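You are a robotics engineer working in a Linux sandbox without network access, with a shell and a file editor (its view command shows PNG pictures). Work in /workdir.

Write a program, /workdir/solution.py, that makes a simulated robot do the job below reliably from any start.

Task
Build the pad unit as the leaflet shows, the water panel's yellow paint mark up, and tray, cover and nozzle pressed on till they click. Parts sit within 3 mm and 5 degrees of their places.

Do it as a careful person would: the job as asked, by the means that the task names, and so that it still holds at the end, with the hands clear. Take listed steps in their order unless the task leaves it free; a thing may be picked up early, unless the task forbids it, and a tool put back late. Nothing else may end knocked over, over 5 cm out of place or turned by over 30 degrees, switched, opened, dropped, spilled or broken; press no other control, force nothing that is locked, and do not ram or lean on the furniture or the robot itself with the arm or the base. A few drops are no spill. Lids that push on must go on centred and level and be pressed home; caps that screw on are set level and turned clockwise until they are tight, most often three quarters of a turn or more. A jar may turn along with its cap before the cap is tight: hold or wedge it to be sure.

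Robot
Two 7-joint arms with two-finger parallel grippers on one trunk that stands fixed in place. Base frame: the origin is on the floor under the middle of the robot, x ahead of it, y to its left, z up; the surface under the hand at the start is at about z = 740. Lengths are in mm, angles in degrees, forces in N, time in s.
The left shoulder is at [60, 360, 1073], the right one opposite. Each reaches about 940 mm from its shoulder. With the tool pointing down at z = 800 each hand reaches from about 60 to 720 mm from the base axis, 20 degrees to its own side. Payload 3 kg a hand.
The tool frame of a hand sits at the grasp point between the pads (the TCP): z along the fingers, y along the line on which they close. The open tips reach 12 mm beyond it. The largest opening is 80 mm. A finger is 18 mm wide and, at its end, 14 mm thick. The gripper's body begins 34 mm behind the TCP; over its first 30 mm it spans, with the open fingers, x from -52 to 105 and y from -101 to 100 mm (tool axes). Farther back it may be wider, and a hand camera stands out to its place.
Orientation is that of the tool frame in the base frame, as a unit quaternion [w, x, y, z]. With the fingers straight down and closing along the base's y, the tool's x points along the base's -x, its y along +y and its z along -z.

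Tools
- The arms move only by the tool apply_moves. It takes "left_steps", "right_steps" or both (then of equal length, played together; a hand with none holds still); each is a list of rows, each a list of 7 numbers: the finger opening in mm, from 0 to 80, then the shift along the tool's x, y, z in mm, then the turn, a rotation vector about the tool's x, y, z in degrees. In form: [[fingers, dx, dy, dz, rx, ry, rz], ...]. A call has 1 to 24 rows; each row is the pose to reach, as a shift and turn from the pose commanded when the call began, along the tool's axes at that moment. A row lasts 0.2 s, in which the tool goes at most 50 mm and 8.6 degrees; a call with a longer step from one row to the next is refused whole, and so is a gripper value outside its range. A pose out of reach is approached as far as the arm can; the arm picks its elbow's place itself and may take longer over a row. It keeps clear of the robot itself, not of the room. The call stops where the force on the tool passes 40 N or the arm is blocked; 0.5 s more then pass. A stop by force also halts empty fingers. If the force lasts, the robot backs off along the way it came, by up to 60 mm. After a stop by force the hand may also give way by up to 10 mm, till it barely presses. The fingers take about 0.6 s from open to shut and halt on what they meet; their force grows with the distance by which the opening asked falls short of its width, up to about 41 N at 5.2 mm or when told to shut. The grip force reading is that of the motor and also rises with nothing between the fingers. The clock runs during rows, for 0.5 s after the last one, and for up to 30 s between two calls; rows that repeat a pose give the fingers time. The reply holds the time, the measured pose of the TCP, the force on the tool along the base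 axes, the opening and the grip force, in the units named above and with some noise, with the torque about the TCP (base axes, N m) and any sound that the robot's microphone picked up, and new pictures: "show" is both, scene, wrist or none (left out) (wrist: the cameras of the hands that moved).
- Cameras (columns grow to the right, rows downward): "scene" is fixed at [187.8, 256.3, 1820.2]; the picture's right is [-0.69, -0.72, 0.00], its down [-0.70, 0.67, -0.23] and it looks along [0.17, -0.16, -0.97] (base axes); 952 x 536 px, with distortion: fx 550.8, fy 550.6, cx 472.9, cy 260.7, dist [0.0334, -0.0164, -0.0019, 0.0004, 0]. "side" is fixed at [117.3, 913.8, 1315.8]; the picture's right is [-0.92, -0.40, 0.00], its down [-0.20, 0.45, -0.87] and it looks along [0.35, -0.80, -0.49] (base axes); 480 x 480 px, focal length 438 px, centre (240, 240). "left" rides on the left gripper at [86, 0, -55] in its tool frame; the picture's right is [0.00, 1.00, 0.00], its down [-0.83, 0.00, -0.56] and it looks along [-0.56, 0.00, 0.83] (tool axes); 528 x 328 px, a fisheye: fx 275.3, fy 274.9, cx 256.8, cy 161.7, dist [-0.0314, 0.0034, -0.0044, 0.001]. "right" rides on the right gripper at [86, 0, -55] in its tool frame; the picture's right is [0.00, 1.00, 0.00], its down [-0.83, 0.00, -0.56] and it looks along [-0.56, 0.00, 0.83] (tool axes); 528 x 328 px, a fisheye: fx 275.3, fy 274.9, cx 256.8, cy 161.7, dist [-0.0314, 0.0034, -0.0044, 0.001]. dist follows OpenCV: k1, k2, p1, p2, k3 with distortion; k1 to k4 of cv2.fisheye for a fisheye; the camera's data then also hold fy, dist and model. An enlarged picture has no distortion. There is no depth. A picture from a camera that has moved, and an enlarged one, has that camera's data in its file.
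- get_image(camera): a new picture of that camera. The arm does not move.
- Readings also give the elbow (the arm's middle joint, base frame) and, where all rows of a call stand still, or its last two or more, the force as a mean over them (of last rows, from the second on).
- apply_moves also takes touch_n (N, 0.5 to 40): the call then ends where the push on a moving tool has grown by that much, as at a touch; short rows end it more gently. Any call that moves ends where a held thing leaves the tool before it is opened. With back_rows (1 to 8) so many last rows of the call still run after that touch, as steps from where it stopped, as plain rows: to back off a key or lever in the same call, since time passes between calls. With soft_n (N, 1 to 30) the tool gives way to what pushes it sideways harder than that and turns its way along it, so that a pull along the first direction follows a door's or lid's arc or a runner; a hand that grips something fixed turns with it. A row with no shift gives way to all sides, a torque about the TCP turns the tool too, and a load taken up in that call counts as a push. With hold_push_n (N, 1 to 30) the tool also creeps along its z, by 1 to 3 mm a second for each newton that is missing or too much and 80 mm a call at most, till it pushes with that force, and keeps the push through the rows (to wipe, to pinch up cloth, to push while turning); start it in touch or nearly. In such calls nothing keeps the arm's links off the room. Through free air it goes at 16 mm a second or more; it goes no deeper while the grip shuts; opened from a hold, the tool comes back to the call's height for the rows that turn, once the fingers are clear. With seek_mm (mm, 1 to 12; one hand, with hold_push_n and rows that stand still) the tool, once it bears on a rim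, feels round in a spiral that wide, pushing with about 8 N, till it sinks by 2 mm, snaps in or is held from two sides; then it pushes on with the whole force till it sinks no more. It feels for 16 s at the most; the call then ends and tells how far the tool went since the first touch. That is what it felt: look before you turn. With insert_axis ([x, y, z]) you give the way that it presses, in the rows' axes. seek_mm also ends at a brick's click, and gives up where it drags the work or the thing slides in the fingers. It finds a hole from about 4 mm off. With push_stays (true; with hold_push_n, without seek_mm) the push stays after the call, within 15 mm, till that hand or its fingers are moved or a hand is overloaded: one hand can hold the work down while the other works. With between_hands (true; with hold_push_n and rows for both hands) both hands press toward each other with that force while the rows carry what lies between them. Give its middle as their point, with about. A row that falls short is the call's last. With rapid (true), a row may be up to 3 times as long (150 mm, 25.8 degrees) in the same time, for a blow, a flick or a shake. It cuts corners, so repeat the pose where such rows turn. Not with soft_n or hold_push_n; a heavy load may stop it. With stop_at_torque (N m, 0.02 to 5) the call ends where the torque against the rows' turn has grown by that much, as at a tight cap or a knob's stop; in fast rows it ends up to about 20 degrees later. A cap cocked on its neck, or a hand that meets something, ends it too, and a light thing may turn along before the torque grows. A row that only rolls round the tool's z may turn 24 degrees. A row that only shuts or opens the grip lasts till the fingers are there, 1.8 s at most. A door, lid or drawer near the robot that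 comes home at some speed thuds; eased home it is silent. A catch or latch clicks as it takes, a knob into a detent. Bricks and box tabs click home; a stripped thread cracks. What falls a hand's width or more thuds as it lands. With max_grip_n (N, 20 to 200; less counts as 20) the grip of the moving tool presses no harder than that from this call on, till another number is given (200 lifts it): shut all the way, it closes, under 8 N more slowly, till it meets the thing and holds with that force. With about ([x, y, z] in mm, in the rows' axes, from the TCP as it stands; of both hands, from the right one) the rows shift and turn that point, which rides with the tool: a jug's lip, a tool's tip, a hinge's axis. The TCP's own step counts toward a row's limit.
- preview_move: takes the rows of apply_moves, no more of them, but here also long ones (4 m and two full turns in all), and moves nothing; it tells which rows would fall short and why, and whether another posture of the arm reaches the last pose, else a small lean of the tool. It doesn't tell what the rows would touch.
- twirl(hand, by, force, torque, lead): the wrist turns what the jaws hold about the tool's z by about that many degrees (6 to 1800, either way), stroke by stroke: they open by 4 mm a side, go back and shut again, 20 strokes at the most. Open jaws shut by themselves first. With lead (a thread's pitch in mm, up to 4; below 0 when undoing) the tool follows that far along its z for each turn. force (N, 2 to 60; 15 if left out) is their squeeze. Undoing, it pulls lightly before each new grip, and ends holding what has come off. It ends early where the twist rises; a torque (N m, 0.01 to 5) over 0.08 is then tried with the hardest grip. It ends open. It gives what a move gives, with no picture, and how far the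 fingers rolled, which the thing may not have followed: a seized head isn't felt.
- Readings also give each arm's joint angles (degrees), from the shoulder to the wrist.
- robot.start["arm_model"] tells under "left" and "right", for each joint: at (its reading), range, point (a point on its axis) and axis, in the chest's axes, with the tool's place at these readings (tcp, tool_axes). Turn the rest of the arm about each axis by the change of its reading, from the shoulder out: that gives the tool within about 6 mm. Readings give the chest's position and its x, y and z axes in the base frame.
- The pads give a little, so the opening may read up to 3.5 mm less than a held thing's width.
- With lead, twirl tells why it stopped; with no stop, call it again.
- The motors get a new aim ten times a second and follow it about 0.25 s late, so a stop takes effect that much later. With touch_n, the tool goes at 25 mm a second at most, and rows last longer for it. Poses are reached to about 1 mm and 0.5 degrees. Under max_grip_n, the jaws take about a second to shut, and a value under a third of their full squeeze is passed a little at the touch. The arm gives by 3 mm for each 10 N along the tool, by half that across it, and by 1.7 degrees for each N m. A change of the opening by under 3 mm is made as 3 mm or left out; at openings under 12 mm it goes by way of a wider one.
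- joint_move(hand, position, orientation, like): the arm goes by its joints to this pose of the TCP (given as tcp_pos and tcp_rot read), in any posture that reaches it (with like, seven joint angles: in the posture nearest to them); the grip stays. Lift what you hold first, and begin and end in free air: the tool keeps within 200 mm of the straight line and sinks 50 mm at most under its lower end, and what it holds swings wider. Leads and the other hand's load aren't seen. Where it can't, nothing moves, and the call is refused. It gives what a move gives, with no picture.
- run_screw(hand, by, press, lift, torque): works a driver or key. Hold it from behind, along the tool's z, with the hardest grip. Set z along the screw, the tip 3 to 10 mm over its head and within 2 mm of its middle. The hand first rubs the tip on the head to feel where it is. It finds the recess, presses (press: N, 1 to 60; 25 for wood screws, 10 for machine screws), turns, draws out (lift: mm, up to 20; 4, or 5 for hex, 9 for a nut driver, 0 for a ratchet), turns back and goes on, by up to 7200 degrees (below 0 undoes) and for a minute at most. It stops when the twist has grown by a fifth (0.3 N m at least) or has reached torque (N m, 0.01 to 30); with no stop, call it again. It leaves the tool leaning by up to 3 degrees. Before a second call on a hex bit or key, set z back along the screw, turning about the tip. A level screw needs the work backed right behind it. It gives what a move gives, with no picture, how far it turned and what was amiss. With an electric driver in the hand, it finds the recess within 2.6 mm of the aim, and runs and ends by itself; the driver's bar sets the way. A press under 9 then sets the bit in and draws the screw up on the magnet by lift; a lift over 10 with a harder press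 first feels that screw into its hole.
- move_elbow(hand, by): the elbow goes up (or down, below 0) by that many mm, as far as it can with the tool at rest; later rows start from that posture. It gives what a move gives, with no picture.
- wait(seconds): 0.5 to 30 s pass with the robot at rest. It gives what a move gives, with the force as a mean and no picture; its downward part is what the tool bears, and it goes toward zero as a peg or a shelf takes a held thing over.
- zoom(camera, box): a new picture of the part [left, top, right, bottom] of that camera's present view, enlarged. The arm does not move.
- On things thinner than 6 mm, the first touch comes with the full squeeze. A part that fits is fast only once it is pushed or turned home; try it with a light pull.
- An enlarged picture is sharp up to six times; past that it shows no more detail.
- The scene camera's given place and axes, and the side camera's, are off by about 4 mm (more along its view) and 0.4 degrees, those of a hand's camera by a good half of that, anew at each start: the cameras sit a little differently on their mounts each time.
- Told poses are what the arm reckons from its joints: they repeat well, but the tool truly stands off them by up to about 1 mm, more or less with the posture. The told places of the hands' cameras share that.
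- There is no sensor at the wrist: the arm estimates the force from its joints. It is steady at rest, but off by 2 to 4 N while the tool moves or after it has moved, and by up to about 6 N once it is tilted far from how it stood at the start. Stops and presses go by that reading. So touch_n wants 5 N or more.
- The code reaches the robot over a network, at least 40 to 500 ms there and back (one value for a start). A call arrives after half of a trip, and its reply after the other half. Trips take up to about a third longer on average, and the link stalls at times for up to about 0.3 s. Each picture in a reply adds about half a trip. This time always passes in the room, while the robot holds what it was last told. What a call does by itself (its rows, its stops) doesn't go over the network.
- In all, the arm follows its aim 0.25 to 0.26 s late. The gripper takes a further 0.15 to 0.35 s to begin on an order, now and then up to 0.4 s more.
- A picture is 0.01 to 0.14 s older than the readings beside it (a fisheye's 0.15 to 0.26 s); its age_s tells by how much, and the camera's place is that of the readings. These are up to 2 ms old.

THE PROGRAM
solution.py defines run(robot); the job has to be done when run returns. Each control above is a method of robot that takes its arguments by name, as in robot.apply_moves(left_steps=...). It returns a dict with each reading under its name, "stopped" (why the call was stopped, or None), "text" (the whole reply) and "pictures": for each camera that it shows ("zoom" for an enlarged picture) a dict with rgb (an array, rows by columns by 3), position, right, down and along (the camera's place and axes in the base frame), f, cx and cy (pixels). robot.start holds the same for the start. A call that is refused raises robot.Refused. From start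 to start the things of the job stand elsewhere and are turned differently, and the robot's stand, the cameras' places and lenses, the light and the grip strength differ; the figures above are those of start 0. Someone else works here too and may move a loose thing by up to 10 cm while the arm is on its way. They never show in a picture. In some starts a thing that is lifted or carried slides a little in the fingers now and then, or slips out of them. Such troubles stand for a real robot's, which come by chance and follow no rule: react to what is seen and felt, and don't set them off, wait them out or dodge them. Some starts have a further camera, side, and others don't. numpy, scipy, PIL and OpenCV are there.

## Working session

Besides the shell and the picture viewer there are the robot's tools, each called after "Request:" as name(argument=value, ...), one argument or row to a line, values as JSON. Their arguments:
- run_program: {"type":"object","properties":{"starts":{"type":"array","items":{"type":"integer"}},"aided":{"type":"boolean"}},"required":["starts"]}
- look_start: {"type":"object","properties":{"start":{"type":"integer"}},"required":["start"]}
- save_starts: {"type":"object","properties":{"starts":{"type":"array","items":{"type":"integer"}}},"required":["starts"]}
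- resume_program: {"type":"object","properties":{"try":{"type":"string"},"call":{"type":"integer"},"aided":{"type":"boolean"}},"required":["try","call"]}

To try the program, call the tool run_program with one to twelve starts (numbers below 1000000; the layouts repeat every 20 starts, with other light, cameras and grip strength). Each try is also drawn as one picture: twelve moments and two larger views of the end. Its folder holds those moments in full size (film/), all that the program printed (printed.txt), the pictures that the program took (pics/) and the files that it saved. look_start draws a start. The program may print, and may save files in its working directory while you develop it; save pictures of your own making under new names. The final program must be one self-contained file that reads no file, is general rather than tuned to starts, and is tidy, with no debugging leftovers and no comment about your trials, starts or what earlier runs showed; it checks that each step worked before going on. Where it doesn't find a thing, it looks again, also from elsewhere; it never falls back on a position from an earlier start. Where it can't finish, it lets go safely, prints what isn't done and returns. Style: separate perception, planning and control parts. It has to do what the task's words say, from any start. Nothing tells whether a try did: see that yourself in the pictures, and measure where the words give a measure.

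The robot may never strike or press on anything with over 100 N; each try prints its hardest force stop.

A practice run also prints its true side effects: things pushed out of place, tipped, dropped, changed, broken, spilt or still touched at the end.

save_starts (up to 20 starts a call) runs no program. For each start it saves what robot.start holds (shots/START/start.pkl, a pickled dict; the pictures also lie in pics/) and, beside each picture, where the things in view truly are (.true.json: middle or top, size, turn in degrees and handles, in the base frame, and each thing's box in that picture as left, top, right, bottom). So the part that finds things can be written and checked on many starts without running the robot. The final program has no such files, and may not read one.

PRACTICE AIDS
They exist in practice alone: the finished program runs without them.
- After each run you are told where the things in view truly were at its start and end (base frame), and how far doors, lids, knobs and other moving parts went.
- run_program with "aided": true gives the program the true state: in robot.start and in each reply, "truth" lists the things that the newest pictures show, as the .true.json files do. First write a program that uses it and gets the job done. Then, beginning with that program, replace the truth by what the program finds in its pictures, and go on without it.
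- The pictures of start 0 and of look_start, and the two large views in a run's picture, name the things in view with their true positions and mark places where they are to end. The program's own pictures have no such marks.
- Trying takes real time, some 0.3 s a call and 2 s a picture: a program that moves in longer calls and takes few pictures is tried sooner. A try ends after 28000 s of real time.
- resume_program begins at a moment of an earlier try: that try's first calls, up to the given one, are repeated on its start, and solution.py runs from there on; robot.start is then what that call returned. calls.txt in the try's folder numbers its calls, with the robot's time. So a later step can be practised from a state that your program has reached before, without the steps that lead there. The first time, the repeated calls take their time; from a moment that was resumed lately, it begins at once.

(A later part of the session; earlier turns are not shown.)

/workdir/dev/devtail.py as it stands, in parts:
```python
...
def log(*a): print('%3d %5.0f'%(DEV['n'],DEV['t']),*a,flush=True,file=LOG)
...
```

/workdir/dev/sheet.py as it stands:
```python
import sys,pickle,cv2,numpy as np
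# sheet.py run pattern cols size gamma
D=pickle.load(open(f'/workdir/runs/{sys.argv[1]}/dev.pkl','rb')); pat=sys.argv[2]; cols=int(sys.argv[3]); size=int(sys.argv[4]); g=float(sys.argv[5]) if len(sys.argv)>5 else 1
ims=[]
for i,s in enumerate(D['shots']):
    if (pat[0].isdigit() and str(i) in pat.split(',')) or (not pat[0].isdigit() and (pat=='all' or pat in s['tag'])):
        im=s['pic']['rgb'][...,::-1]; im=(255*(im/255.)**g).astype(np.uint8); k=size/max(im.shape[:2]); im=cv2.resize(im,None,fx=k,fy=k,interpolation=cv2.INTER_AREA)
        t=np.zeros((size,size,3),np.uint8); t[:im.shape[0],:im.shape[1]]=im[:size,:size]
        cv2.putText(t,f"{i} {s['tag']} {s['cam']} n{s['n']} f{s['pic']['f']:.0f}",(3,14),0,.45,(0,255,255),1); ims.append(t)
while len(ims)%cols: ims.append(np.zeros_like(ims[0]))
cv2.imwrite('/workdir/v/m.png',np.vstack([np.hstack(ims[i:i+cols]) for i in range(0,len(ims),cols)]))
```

Request:
run_program(
  starts=[0,1,2,4,8,14],
  aided=true,
)

```text
start 0: the program ran to its end; ended at 170 s after 120 calls; force stops 1, the hardest at 48 N; side effects: pad panel is still touched; picture: runs/018_start0/film.png
truly, at the start (base frame, mm): drain strainer middle [353.0, -117.0, 764.0], turned -45.0 degrees; short pad frame middle [429.0, 407.0, 780.0], turned -90.0 degrees; small water panel middle [430.0, -230.0, 878.0], turned -30.0 degrees; black water tray middle [323.0, 119.0, 777.0], turned 72.0 degrees; splash cover middle [455.0, 407.0, 765.0], turned 0.0 degrees; feed nozzle middle [475.0, -163.0, 762.0], turned -156.0 degrees; drain base middle [490.0, 85.0, 804.0], turned -90.0 degrees; pad kit board middle [430.0, 130.0, 761.0], turned -90.0 degrees; blue work t-shirt middle [658.0, -408.0, 788.0], its own corners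 (two of the hem, then the upper outer ends) [[649.0, -315.0, 749.0], [677.0, -418.0, 746.0], [528.0, -327.0, 756.0], [717.0, -339.0, 745.0]], the middle of its top edge [626.0, -517.0, 749.0], 12% lying open; white laundry tote middle [635.0, -416.0, 777.0], turned -180.0 degrees; pad leaflet middle [794.0, 247.0, 873.0], turned -97.0 degrees; red plug middle [524.0, 588.0, 747.0], turned -90.0 degrees
truly, at the end (base frame, mm): drain strainer middle [490.0, 84.0, 770.0], turned -16.0 degrees; short pad frame middle [489.0, 65.0, 935.0], turned -90.0 degrees; small water panel middle [491.0, 90.0, 1257.0], turned 90.0 degrees; black water tray middle [323.0, 119.0, 777.0], turned 72.0 degrees; splash cover middle [455.0, 407.0, 765.0], turned 0.0 degrees; feed nozzle middle [475.0, -163.0, 762.0], turned -156.0 degrees
EXC Trouble('the left hand was stopped: stopped in row 5 (left hand): the force on the tool passed its limit at 48 N (the readings are from after the stop); the commanded pose is now the measured one')

start 1: the program ran to its end; ended at 275 s after 168 calls; force stops 0; side effects: none; picture: runs/018_start1/film.png
truly, at the start (base frame, mm): drain strainer middle [398.0, -201.0, 764.0], turned -165.0 degrees; short pad frame middle [529.0, 357.0, 780.0], turned -90.0 degrees; small water panel middle [530.0, -280.0, 878.0], turned -35.0 degrees; black water tray middle [474.0, -12.0, 777.0], turned -97.0 degrees; splash cover middle [555.0, 357.0, 765.0], turned 0.0 degrees; feed nozzle middle [471.0, -180.0, 762.0], turned -66.0 degrees; blue work t-shirt middle [758.0, -458.0, 788.0], its own corners (two of the hem, then the upper outer ends) [[749.0, -365.0, 749.0], [777.0, -469.0, 746.0], [628.0, -378.0, 756.0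], [817.0, -389.0, 745.0]], the middle of its top edge [725.0, -567.0, 749.0], 12% lying open; white laundry tote middle [735.0, -466.0, 777.0], turned -180.0 degrees; drain base middle [590.0, 35.0, 804.0], turned -90.0 degrees; pad kit board middle [530.0, 80.0, 761.0], turned -90.0 degrees
truly, at the end (base frame, mm): drain strainer middle [589.0, 34.0, 770.0], turned -163.0 degrees; short pad frame middle [589.0, 35.0, 933.0], turned -90.0 degrees; small water panel middle [589.0, 33.0, 938.0], turned -89.0 degrees; black water tray middle [473.0, -13.0, 777.0], turned -97.0 degrees; splash cover middle [555.0, 357.0, 765.0], turned 0.0 degrees; feed nozzle middle [471.0, -180.0, 762.0], turned -66.0 degrees; pad kit board middle [530.0, 80.0, 761.0], turned -90.0 degrees; drain base middle [590.0, 35.0, 804.0], turned -90.0 degrees
EXC Trouble('the right hand was stopped: stopped in row 9 (right hand): the held thing left the tool; the commanded pose is now the measured one')

start 2: the program ran to its end; ended at 41 s after 29 calls; force stops 0; side effects: pad strainer is still touched; picture: runs/018_start2/film.png
truly, at the start (base frame, mm): drain strainer middle [486.0, -315.0, 764.0], turned 78.0 degrees; short pad frame middle [579.0, 207.0, 780.0], turned -90.0 degrees; small water panel middle [580.0, -430.0, 878.0], turned -37.0 degrees; black water tray middle [448.0, -145.0, 777.0], turned -85.0 degrees; splash cover middle [605.0, 207.0, 765.0], turned 0.0 degrees; feed nozzle middle [565.0, -12.0, 762.0], turned 179.0 degrees; drain base middle [640.0, -115.0, 804.0], turned -90.0 degrees; pad kit board middle [580.0, -70.0, 761.0], turned -90.0 degrees; pad leaflet middle [916.0, 32.0, 873.0], turned -81.0 degrees
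truly, at the end (base frame, mm): drain strainer middle [640.0, -115.0, 814.0], turned 161.0 degrees; short pad frame middle [579.0, 207.0, 780.0], turned -90.0 degrees; small water panel middle [580.0, -430.0, 878.0], turned -29.0 degrees; black water tray middle [448.0, -145.0, 777.0], turned -85.0 degrees; splash cover middle [605.0, 207.0, 765.0], turned 0.0 degrees; feed nozzle middle [565.0, -12.0, 762.0], turned 179.0 degrees; drain base middle [640.0, -115.0, 804.0], turned -90.0 degrees; pad kit board middle [580.0, -70.0, 761.0], turned -90.0 degrees; pad leaflet middle [916.0, 32.0, 873.0], turned -81.0 degrees; red plug middle [674.0, 388.0, 747.0], turned -90.0 degrees; red plug middle [674.0, 412.0, 747.0], turned -90.0 degrees; yellow plug middle [674.0, 435.0, 747.0], turned -90.0 degrees; yellow plug middle [674.0, 459.0, 747.0], turned -90.0 degrees; green plug middle [674.0, 482.0, 747.0], turned -90.0 degrees; green plug middle [674.0, 506.0, 747.0], turned -90.0 degrees; blue plug middle [674.0, 529.0, 747.0], turned -90.0 degrees
EXC Trouble('joint_move was refused: it found no way there; nothing moved')

start 4: the program ran to its end; ended at 368 s after 238 calls; force stops 0; side effects: none; picture: runs/018_start4/film.png
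truly, at the start (base frame, mm): drain strainer middle [528.0, -350.0, 764.0], turned 52.0 degrees; short pad frame middle [479.0, 207.0, 780.0], turned -90.0 degrees; small water panel middle [480.0, -430.0, 878.0], turned -28.0 degrees; black water tray middle [378.0, -150.0, 777.0], turned 97.0 degrees; splash cover middle [505.0, 207.0, 765.0], turned 0.0 degrees; feed nozzle middle [466.0, -132.0, 762.0], turned 87.0 degrees; pad kit board middle [480.0, -70.0, 761.0], turned -90.0 degrees; drain base middle [540.0, -115.0, 804.0], turned -90.0 degrees; blue work t-shirt middle [708.0, -608.0, 788.0], its own corners (two of the hem, then the upper outer ends) [[699.0, -515.0, 749.0], [727.0, -618.0, 746.0], [578.0, -527.0, 756.0], [767.0, -539.0, 745.0]], the middle of its top edge [676.0, -717.0, 749.0], 12% lying open; white laundry tote middle [685.0, -616.0, 777.0], turned -180.0 degrees
truly, at the end (base frame, mm): drain strainer middle [540.0, -115.0, 770.0], turned 76.0 degrees; short pad frame middle [541.0, -115.0, 933.0], turned -90.0 degrees; small water panel middle [541.0, -117.0, 938.0], turned -90.0 degrees; black water tray middle [541.0, -115.0, 1065.0], turned -90.0 degrees; splash cover middle [475.0, 250.0, 765.0], turned -2.0 degrees; feed nozzle middle [466.0, -132.0, 762.0], turned 87.0 degrees; red plug middle [574.0, 388.0, 747.0], turned -90.0 degrees; red plug middle [574.0, 412.0, 747.0], turned -90.0 degrees; yellow plug middle [574.0, 435.0, 747.0], turned -90.0 degrees; yellow plug middle [574.0, 459.0, 747.0], turned -90.0 degrees; green plug middle [574.0, 482.0, 747.0], turned -90.0 degrees; pad kit board middle [480.0, -70.0, 761.0], turned -90.0 degrees; red lead middle [731.0, 401.0, 743.0]; green plug middle [574.0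, 506.0, 747.0], turned -90.0 degrees; drain base middle [540.0, -115.0, 804.0], turned -90.0 degrees; blue plug middle [574.0, 529.0, 747.0], turned -90.0 degrees
EXC Trouble('the fingers closed to 0 mm on the cover')

start 8: the program ran to its end; ended at 367 s after 238 calls; force stops 0; side effects: none; picture: runs/018_start8/film.png
truly, at the start (base frame, mm): drain strainer middle [564.0, -323.0, 764.0], turned 104.0 degrees; short pad frame middle [529.0, 257.0, 780.0], turned -90.0 degrees; small water panel middle [530.0, -380.0, 878.0], turned -34.0 degrees; black water tray middle [430.0, -65.0, 777.0], turned -90.0 degrees; splash cover middle [555.0, 257.0, 765.0], turned 0.0 degrees; feed nozzle middle [473.0, -232.0, 762.0], turned 66.0 degrees; drain base middle [590.0, -65.0, 804.0], turned -90.0 degrees; pad leaflet middle [841.0, 179.0, 873.0], turned -97.0 degrees; pad kit board middle [530.0, -20.0, 761.0], turned -90.0 degrees
truly, at the end (base frame, mm): drain strainer middle [589.0, -64.0, 770.0], turned 166.0 degrees; short pad frame middle [589.0, -65.0, 933.0], turned -90.0 degrees; small water panel middle [590.0, -67.0, 938.0], turned -90.0 degrees; black water tray middle [589.0, -65.0, 1065.0], turned -90.0 degrees; splash cover middle [515.0, 175.0, 765.0], turned -4.0 degrees; feed nozzle middle [473.0, -232.0, 762.0], turned 66.0 degrees; pad kit board middle [530.0, -20.0, 761.0], turned -90.0 degrees; drain base middle [589.0, -65.0, 804.0], turned -90.0 degrees; red plug middle [624.0, 438.0, 747.0], turned -90.0 degrees; pad leaflet middle [841.0, 179.0, 873.0], turned -97.0 degrees; red plug middle [624.0, 462.0, 747.0], turned -90.0 degrees; yellow plug middle [624.0, 485.0, 747.0], turned -90.0 degrees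; yellow plug middle [624.0, 509.0, 747.0], turned -90.0 degrees; green plug middle [624.0, 532.0, 747.0], turned -90.0 degrees; red lead middle [781.0, 450.0, 743.0]; green plug middle [624.0, 556.0, 747.0], turned -90.0 degrees
EXC Trouble('the left hand was stopped: stopped in row 6 (left hand): the held thing left the tool; the commanded pose is now the measured one')

start 14: the program ran to its end; ended at 342 s after 203 calls; force stops 0; side effects: none; picture: runs/018_start14/film.png
truly, at the start (base frame, mm): drain strainer middle [501.0, -175.0, 764.0], turned 177.0 degrees; short pad frame middle [529.0, 307.0, 780.0], turned -90.0 degrees; small water panel middle [530.0, -330.0, 878.0], turned -33.0 degrees; black water tray middle [414.0, -68.0, 777.0], turned -85.0 degrees; splash cover middle [555.0, 307.0, 765.0], turned 0.0 degrees; feed nozzle middle [574.0, -202.0, 762.0], turned -98.0 degrees; drain base middle [590.0, -15.0, 804.0], turned -90.0 degrees; pad kit board middle [530.0, 30.0, 761.0], turned -90.0 degrees; pad leaflet middle [909.0, 163.0, 873.0], turned -95.0 degrees
truly, at the end (base frame, mm): drain strainer middle [590.0, -15.0, 770.0], turned 176.0 degrees; short pad frame middle [590.0, -15.0, 933.0], turned -90.0 degrees; small water panel middle [590.0, -16.0, 938.0], turned -90.0 degrees; black water tray middle [590.0, -15.0, 1065.0], turned -90.0 degrees; splash cover middle [508.0, 224.0, 765.0], turned 1.0 degrees; feed nozzle middle [574.0, -202.0, 762.0], turned -98.0 degrees; red plug middle [624.0, 488.0, 747.0], turned -90.0 degrees; red plug middle [624.0, 512.0, 747.0], turned -90.0 degrees; yellow plug middle [624.0, 535.0, 747.0], turned -90.0 degrees; yellow plug middle [624.0,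 559.0, 747.0], turned -90.0 degrees; green plug middle [624.0, 582.0, 747.0], turned -90.0 degrees; pad kit board middle [530.0, 30.0, 761.0], turned -90.0 degrees; red lead middle [781.0, 501.0, 743.0]; green plug middle [624.0, 606.0, 747.0], turned -90.0 degrees; drain base middle [590.0, -14.0, 804.0], turned -90.0 degrees; blue plug middle [624.0, 629.0, 747.0], turned -90.0 degrees
EXC Trouble('the fingers closed to 0 mm on the cover')
```

```bash
cd /workdir && cat > tl.sh <<'E'
#!/bin/bash
# tl.sh run n : tail of log without traceback noise
for r in runs/$1*; do echo "== $r"; grep -v '^ \+[~^a-zA-Z_]\|^Traceback' $r/log.txt | sed 's/np.float64//g; s/array//g; s/  */ /g' | tail -${2:-15} | cut -c1-${3:-230}; done
E
chmod +x tl.sh; ./tl.sh 018 22
```

```text
== runs/018_start0
 72 104 follow right 4 7.4s 119.0 want [ 55 2 0 150 -122 74 -23] off 1.7
 72 104 view left [ 24.4 -45.7 0.32 144.79 5.36 68.07 -21.83]
 74 107 follow left 2 3.1s 52.0 want [ 24 -46 0 145 5 68 -22] off 0.3
 76 107 true-believed frame [-4.4 2.4 -0.7] -89.0 0 [869.0, 1180.0]
 79 109 true-believed frame [-3.1 0.8 -1.7] -89.0 0 [841.0, 1152.0]
 80 114 down False [ 2.1 3.7 -0.3 2.5 -0. -0.5] False
 82 114 true-believed frame [-3.1 -6.9 26.4] -89.0 14 [775.0, 1142.0]
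 83 116 TEXT ["right hand out of reach, approached as far as the arm can: row 1 (row 1: the arm can't take that pose from this posture; short by 0.0 mm and 4.0 degrees)"]
 86 118 true-believed frame [ -1. -20. 2.] -90.0 23 [740.0, 1131.0]
 88 122 follow left 2 3.4s 52.0 want [-28 -32 0 131 0 81 -28] off 0.3
 92 130 follow right 3 8.2s 112.0 want [-28 -32 0 131 0 81 -28] off 0.3
 94 131 plan panel ('left', '7.3', ([0. , 1.73, 5.55]), ([ 0., -106., 60., -69., -69., -69.]), 69, ([62., 21., 0., 91., -0., 68., 62.]), ([ -6., -21., -0., 132., 88., 96., 69.]))
 97 138 follow left 3 7.0s 90.0 want [62 21 0 91 0 68 62] off 2.1
109 156 grip left panel 40.7 41.3 [-0.1 -0.4 0. ]
111 158 true-believed panel [0.5 0.5 0.4] 4.0 90 [832.0, 1086.0]
115 164 follow left 4 6.4s 89.0 want [ -6 -21 0 132 88 96 70] off 1.2
115 164 view right [ 44.1 -44.6 1.75 131.67 1. 64.16 0.48]
117 168 follow right 2 3.9s 72.0 want [ 44 -45 2 132 1 64 0] off 1.2
119 168 true-believed panel [-0.8 0. 0.9] 90.0 2 [1128.0, 1381.0]
120 170 TEXT ['stops so far: 1, the hardest at 48 N', 'stopped in row 5 (left hand): the force on the tool passed its limit at 48 N (the readings are from after the stop); the commanded pose is now the measured one']
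<run_path>.Trouble: the left hand was stopped: stopped in row 5 (left hand): the force on the tool passed its limit at 48 N (the readings are from after the stop); the commanded pose is now the measured one
120 170 cpu 7.549716879999999
== runs/018_start1
115 182 true-believed panel [-0.4 0.3 -0.1] 14.0 90 [831.0, 1085.0]
118 188 follow right 3 5.9s 93.0 want [ 10 -3 0 113 94 80 70] off 0.3
118 188 view left [ 18.41 -41.22 0.42 129.49 13.73 66.12 -28.92]
119 191 follow left 2 2.6s 46.0 want [ 18 -41 0 129 14 66 -29] off 0.3
121 191 true-believed panel [ 0. -0.8 -0.2] -90.0 0 [1122.0, 1370.0]
127 198 true-believed panel [-0.6 -0.6 -0.7] -90.0 0 [1095.0, 1342.0]
131 209 true-believed panel [-0.2 -1.9 -2.6] -90.0 1 [922.0, 1173.0]
131 209 second ((3.4), ([ 0., 0., 113., 127., 127., 0.]), ([ 32., 13., 0., 77., -0., 91., -58.]))
133 213 follow left 2 4.4s 54.0 want [ 32 13 0 77 0 91 -58] off 1.1
141 228 grip left panel 40.8 32.9 [ 1.1 -1. 0.3]
145 240 down True [-0.5 -1.2 4.8 0.1 0. -0. ] False
147 240 true-believed panel [-0.5 -0.8 -2.8] -90.0 1 [814.0, 1065.0]
151 244 true-believed panel [-1. -2. 0.] -89.0 0 [815.0, 1061.0]
153 250 follow right 2 5.1s 90.0 want [-28 -32 0 131 0 81 -28] off 0.2
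156 255 follow left 2 3.6s 59.0 want [-28 -32 0 131 0 81 -28] off 0.3
158 257 plan tray None
158 257 aside tray ('right', (4.1), ([ -28., 20., 1., 127., -127., 0.]), ([450., 0., 802., 0., 0., -7.]))
161 264 follow right 3 7.0s 71.0 want [ 44 15 0 130 0 35 -39] off 1.2
167 273 grip right tray 14.5 32.9 [0.2 1.4 1.1]
168 275 TEXT ['stopped in row 9 (right hand): the held thing left the tool; the commanded pose is now the measured one']
<run_path>.Trouble: the right hand was stopped: stopped in row 9 (right hand): the held thing left the tool; the commanded pose is now the measured one
168 275 cpu 6.400833993
== runs/018_start14
155 261 plan tray ('left', '3.9', ([0. , 1.69, 2.19]), ([ 0., 20., 1., 127., 127., 0.]), 80, ([ 49., 15., 0., 130., -0., 35., -36.]), ([ 34., 14., 0., 85., 0., 81., -56.]))
158 267 follow left 3 6.5s 77.0 want [ 49 15 0 130 0 35 -36] off 0.8
166 280 grip left tray 70.1 35.3 [0.1 0. 0.9]
168 283 true-believed tray [-0.1 -0.5 0.1] -85.0 0 [831.0, 883.0]
171 288 follow left 4 5.1s 46.0 want [ 34 14 0 84 0 81 -56] off 3.6
171 288 view right [ 20.04 -21.9 0.03 116.53 20.09 63.99 -45.35]
172 291 follow right 2 3.3s 47.0 want [ 20 -22 0 117 20 64 -45] off 0.2
174 291 true-believed tray [-0.2 -0.2 0.5] -89.0 0 [1123.0, 1174.0]
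180 299 true-believed tray [-0.4 0.1 -0.1] -90.0 0 [1096.0, 1147.0]
181 304 down True [ 0.4 -0.4 1.3 -0. -0.2 0.1] False
182 309 TEXT ['heard: snap']
182 309 press [ 1. -0.5 0.1 -0.6 -0.4 0.1] True [-0.4 0.7 1.1]
184 309 true-believed tray [-0.2 -0.3 -0.1] -90.0 0 [1040.0, 1090.0]
188 314 true-believed tray [ 0. -1. 0.] -90.0 0 [1040.0, 1090.0]
189 317 follow right 2 3.4s 48.0 want [-28 -32 0 131 0 81 -28] off 0.2
191 322 follow left 2 4.7s 63.0 want [-28 -32 0 131 0 81 -28] off 0.3
192 322 plan cover ('left', '5.9', ([0. , 1.86, 4.05]), ([ 0., 0., -1., 127., 127., 0.]), 44, ([ 6., 13., -0., 138., 0., 29., 6.]), ([ 35., 16., 0., 85., 0., 79., -55.]))
194 327 follow left 2 4.9s 52.0 want [ 6 13 0 138 0 29 6] off 0.2
202 339 MOVED cover [555. 307. 779.] {'name': 'splash cover', 'centre': [508.0, 224.0, 765.0], 'size': [254.0, 46.0, 27.0], 'yaw': 1.0, 'tilt': 0, 'foot_top_z': [752.0, 779.0]}
203 342 grip left cover 0.0 27.7 [-0.5 0.8 0.1]
<run_path>.Trouble: the fingers closed to 0 mm on the cover
203 342 cpu 7.317337047
== runs/018_start2
 4 6 follow left 2 4.0s 61.0 want [-28 -32 0 131 0 81 -28] off 0.2
 7 9 follow right 2 1.4s 17.0 want [-28 -32 0 131 0 81 -28] off 0.2
 9 9 plan strainer ('right', '5.7', ([0. , 2.85, 2.83]), ([ 0., 0., 24., 103., 147., 0.]), 54, ([ 66., 10., -57., 151., 19., 25., 62.]), ([ 23., 34., -0., 109., 0., 37., 3.]))
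 12 18 follow right 3 9.2s 94.0 want [ 66 10 -57 151 19 25 62] off 0.4
 22 32 grip right strainer 36.8 35.7 [1.8 0. 0.5]
 24 34 true-believed strainer [ 0.1 -0.8 -0. ] 78.0 0 [832.0, 856.0]
 27 38 follow right 4 4.2s 59.0 want [ 23 34 0 109 0 37 3] off 0.1
 27 38 view left [ 39.83 7.92 0.04 136.83 20.62 7.04 -25. ]
Refused: it found no way there; nothing moved

The above exception was the direct cause of the following exception:

<run_path>.Trouble: joint_move was refused: it found no way there; nothing moved
 28 41 cpu 4.132333287
== runs/018_start4
183 284 plan tray ('left', '5.5', ([0. , 2.61, 2.87]), ([ 0., 20., 1., 127., 127., 0.]), 80, ([ 28., 31., 33., 111., -23., 45., -189.]), ([ 43., 19., 0., 77., -0., 83., -47.]))
188 295 follow left 3 10.8s 161.0 want [ 28 31 33 111 -23 45 -189] off 1.5
196 305 grip left tray 70.2 30.8 [-1.1 -0.9 1.4]
198 308 true-believed tray [-0. 0. 0.] 97.0 0 [832.0, 882.0]
203 316 follow left 4 8.5s 142.0 want [ 44 20 0 77 0 84 -46] off 3.7
203 316 view right [ 19.48 -53.48 2.04 132.84 6.19 72.21 -9.26]
204 319 follow right 2 2.4s 47.0 want [ 19 -53 2 133 6 72 -9] off 0.3
206 319 true-believed tray [-0.7 0.4 0.7] -90.0 0 [1124.0, 1174.0]
212 325 true-believed tray [0.7 0.4 0.6] -90.0 0 [1096.0, 1147.0]
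213 329 down True [ 0.3 0.4 1.5 -0.2 0. -0.1] False
214 334 TEXT ['heard: snap']
214 334 press [ 0.5 0.1 -0.1 -0.2 -0.2 -0.1] True [-0.5 0.2 0.4]
216 334 true-believed tray [ 0.5 -0. 0.1] -90.0 0 [1040.0, 1090.0]
220 339 true-believed tray [1. 0. 0.] -90.0 0 [1040.0, 1090.0]
221 341 follow right 2 2.7s 47.0 want [-28 -32 0 131 0 81 -28] off 0.3
223 345 follow left 2 3.9s 67.0 want [-28 -32 0 131 0 81 -28] off 0.4
224 345 plan cover ('left', '6.1', ([0. , 2.02, 4.13]), ([ 0., 0., -1., 127., 127., 0.]), 44, ([ 19., 10., 0., 143., 0., 27., 19.]), ([ 45., 22., 0., 76., -0., 81., -45.]))
226 350 follow left 2 4.5s 54.0 want [ 19 10 0 143 0 27 19] off 2.1
237 366 MOVED cover [505. 207. 779.] {'name': 'splash cover', 'centre': [475.0, 250.0, 765.0], 'size': [254.0, 46.0, 27.0], 'yaw': -2.0, 'tilt': 0, 'foot_top_z': [752.0, 779.0]}
238 368 grip left cover 0.0 24.0 [-0.1 0.8 0.5]
<run_path>.Trouble: the fingers closed to 0 mm on the cover
238 368 cpu 12.182013774000001
== runs/018_start8
200 312 view right [ 26.78 -42.25 1.01 127.09 1.95 66.44 -2.61]
202 315 follow right 2 3.6s 54.0 want [ 27 -42 1 127 2 66 -3] off 0.6
204 315 true-believed tray [ 0.5 1.7 -3.5] -90.0 4 [1112.0, 1181.0]
207 318 true-believed tray [ 0.2 1.9 -2.2] -90.0 4 [1084.0, 1153.0]
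208 322 down True [ 0.8 -0. 3.1 -0.3 -0. 0. ] False
209 327 TEXT ['heard: snap']
209 327 press [ 1.5 -0.1 -0.5 -0.2 -0.9 0. ] True [-1.4 0.6 -1.5]
211 327 true-believed tray [0.1 0.2 0.5] -90.0 0 [1040.0, 1091.0]
215 332 true-believed tray [0. 0. 0.] -90.0 0 [1040.0, 1090.0]
217 336 follow right 2 3.8s 54.0 want [-28 -32 0 131 0 81 -28] off 0.3
219 340 follow left 2 4.5s 64.0 want [-28 -32 0 131 0 81 -28] off 0.3
220 340 plan cover ('left', '6.0', ([0. , 1.86, 4.1 ]), ([ 0., 0., -1., 127., 127., 0.]), 44, ([ 12., 14., 0., 136., 0., 29., 12.]), ([ 39., 23., 0., 75., -0., 82., -51.]))
222 345 follow left 2 4.6s 52.0 want [ 12 14 0 136 0 29 12] off 0.4
223 345 MOVED cover [555. 257. 779.] {'name': 'splash cover', 'centre': [527.0, 200.0, 765.0], 'size': [254.0, 46.0, 27.0], 'yaw': -1.0, 'tilt': 0, 'foot_top_z': [752.0, 779.0]}
223 345 moved! cover
224 345 MOVED cover [527. 200. 779.] {'name': 'splash cover', 'centre': [516.0, 174.0, 766.0], 'size': [254.0, 46.0, 27.0], 'yaw': -4.0, 'tilt': 0, 'foot_top_z': [752.0, 779.0]}
224 345 plan cover ('left', '6.2', ([0. , 2.06, 4.14]), ([ 0., 0., -1., 127., 127., 0.]), 44, ([ 22., 13., 0., 139., -0., 28., 18.]), ([ 39., 23., 0., 75., -0., 82., -51.]))
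225 347 follow left 2 2.1s 10.0 want [ 22 13 0 139 0 28 18] off 0.6
237 365 grip left cover 26.3 41.2 [-1. 0.9 -1.3]
238 367 TEXT ['stopped in row 6 (left hand): the held thing left the tool; the commanded pose is now the measured one']
<run_path>.Trouble: the left hand was stopped: stopped in row 6 (left hand): the held thing left the tool; the commanded pose is now the measured one
238 367 cpu 10.006384913
```

```bash
cd /workdir && python dev/sheet.py 018_start14 frame 4 480 0.7
```

```text
(no output)
```

View /workdir/v/m.png

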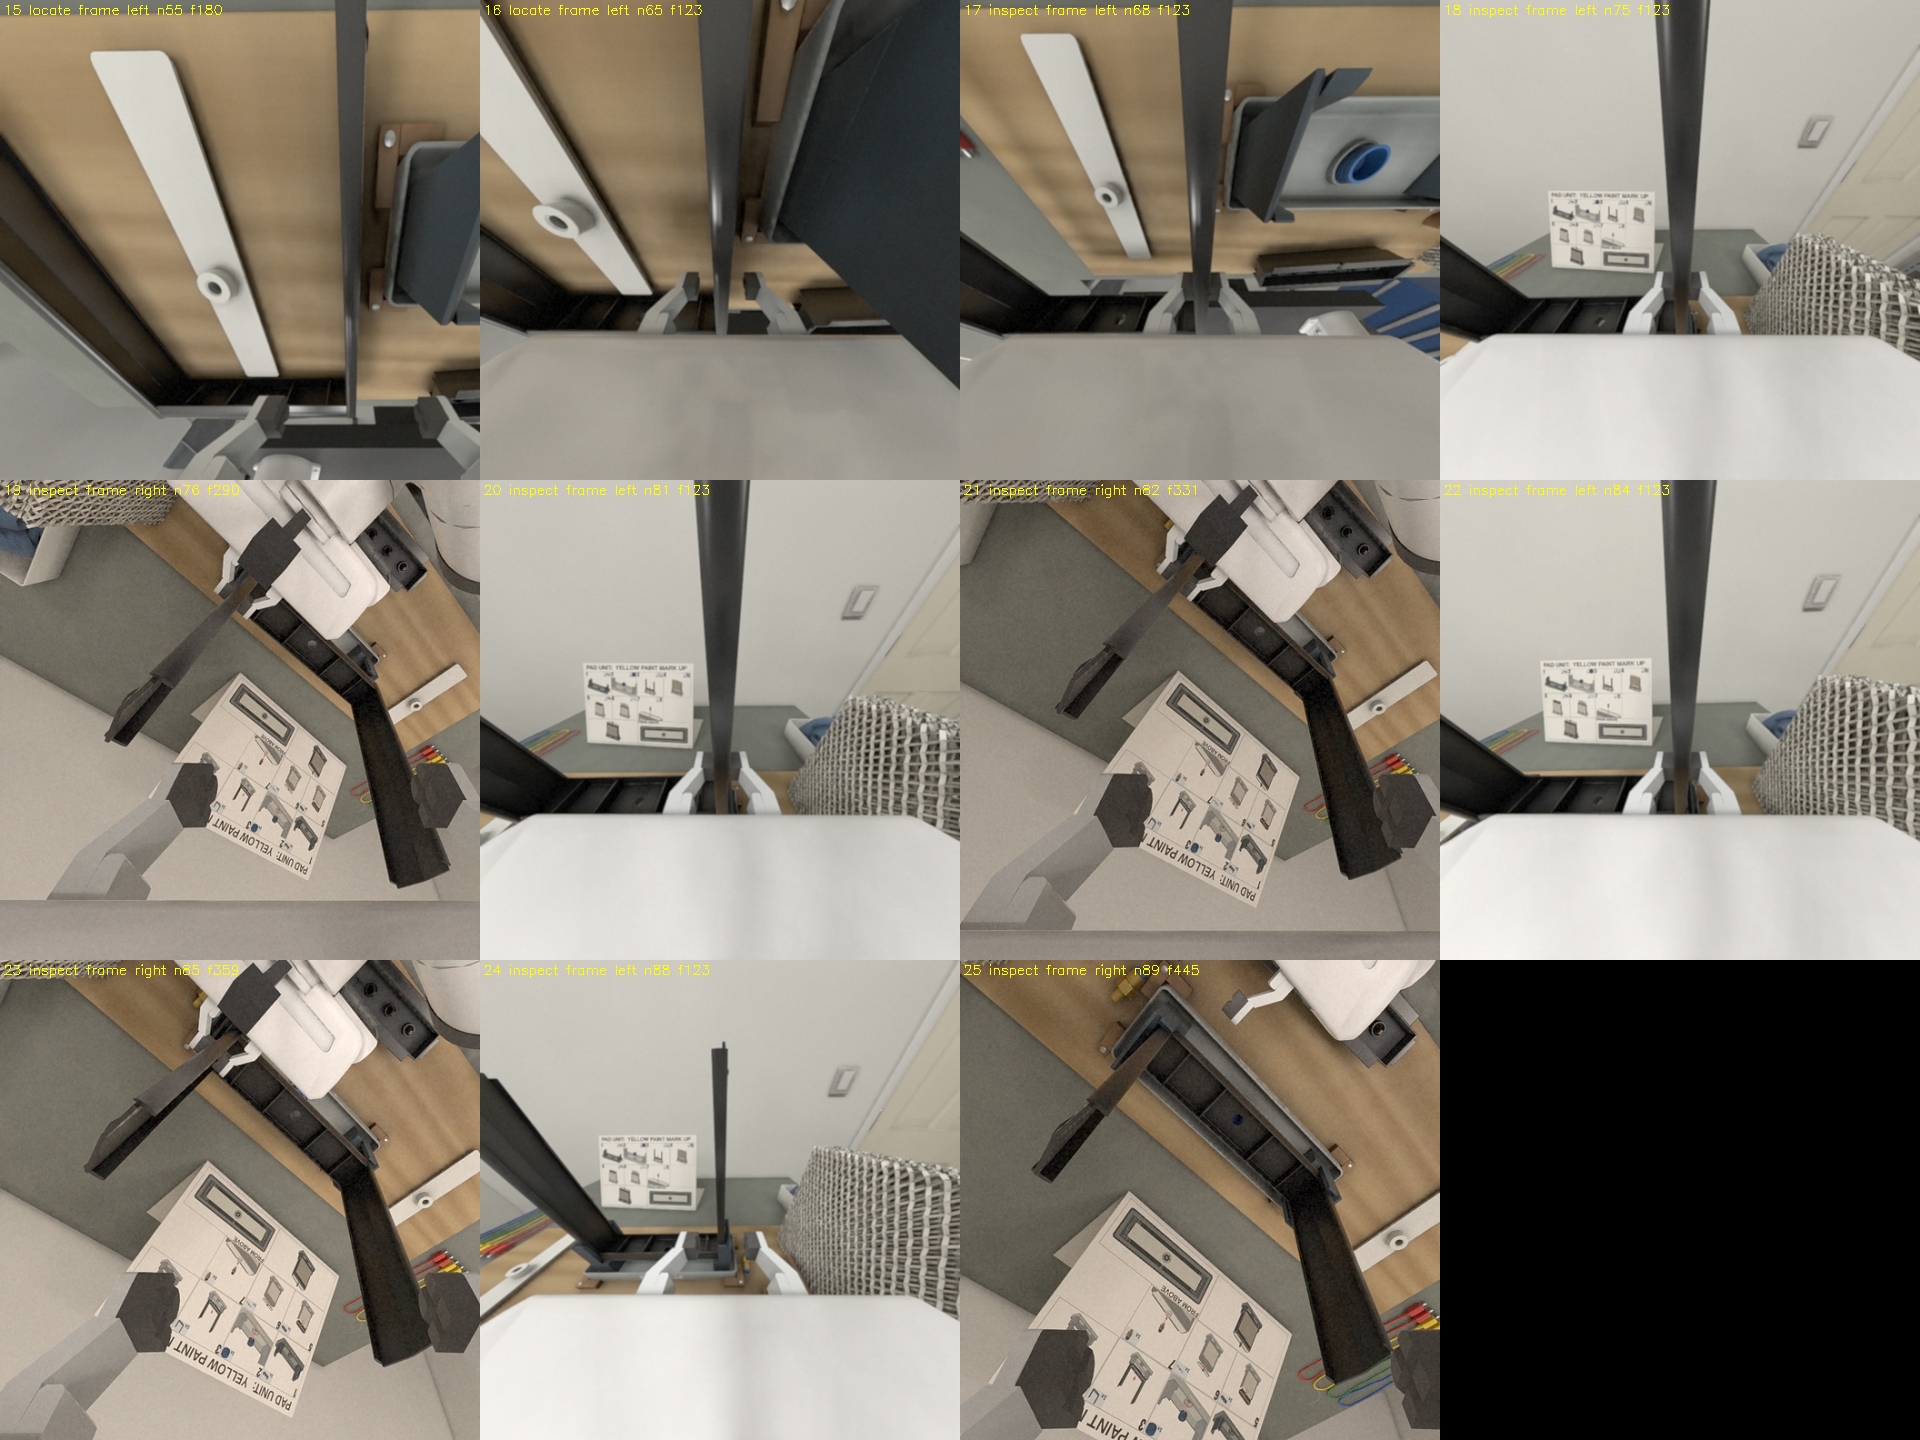

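```bash
cd /workdir && python dev/sheet.py 018_start14 panel 5 400 0.7; cp v/m.png v/m2.png; python dev/sheet.py 018_start14 tray 4 480 0.6
```

```text
(no output)
```

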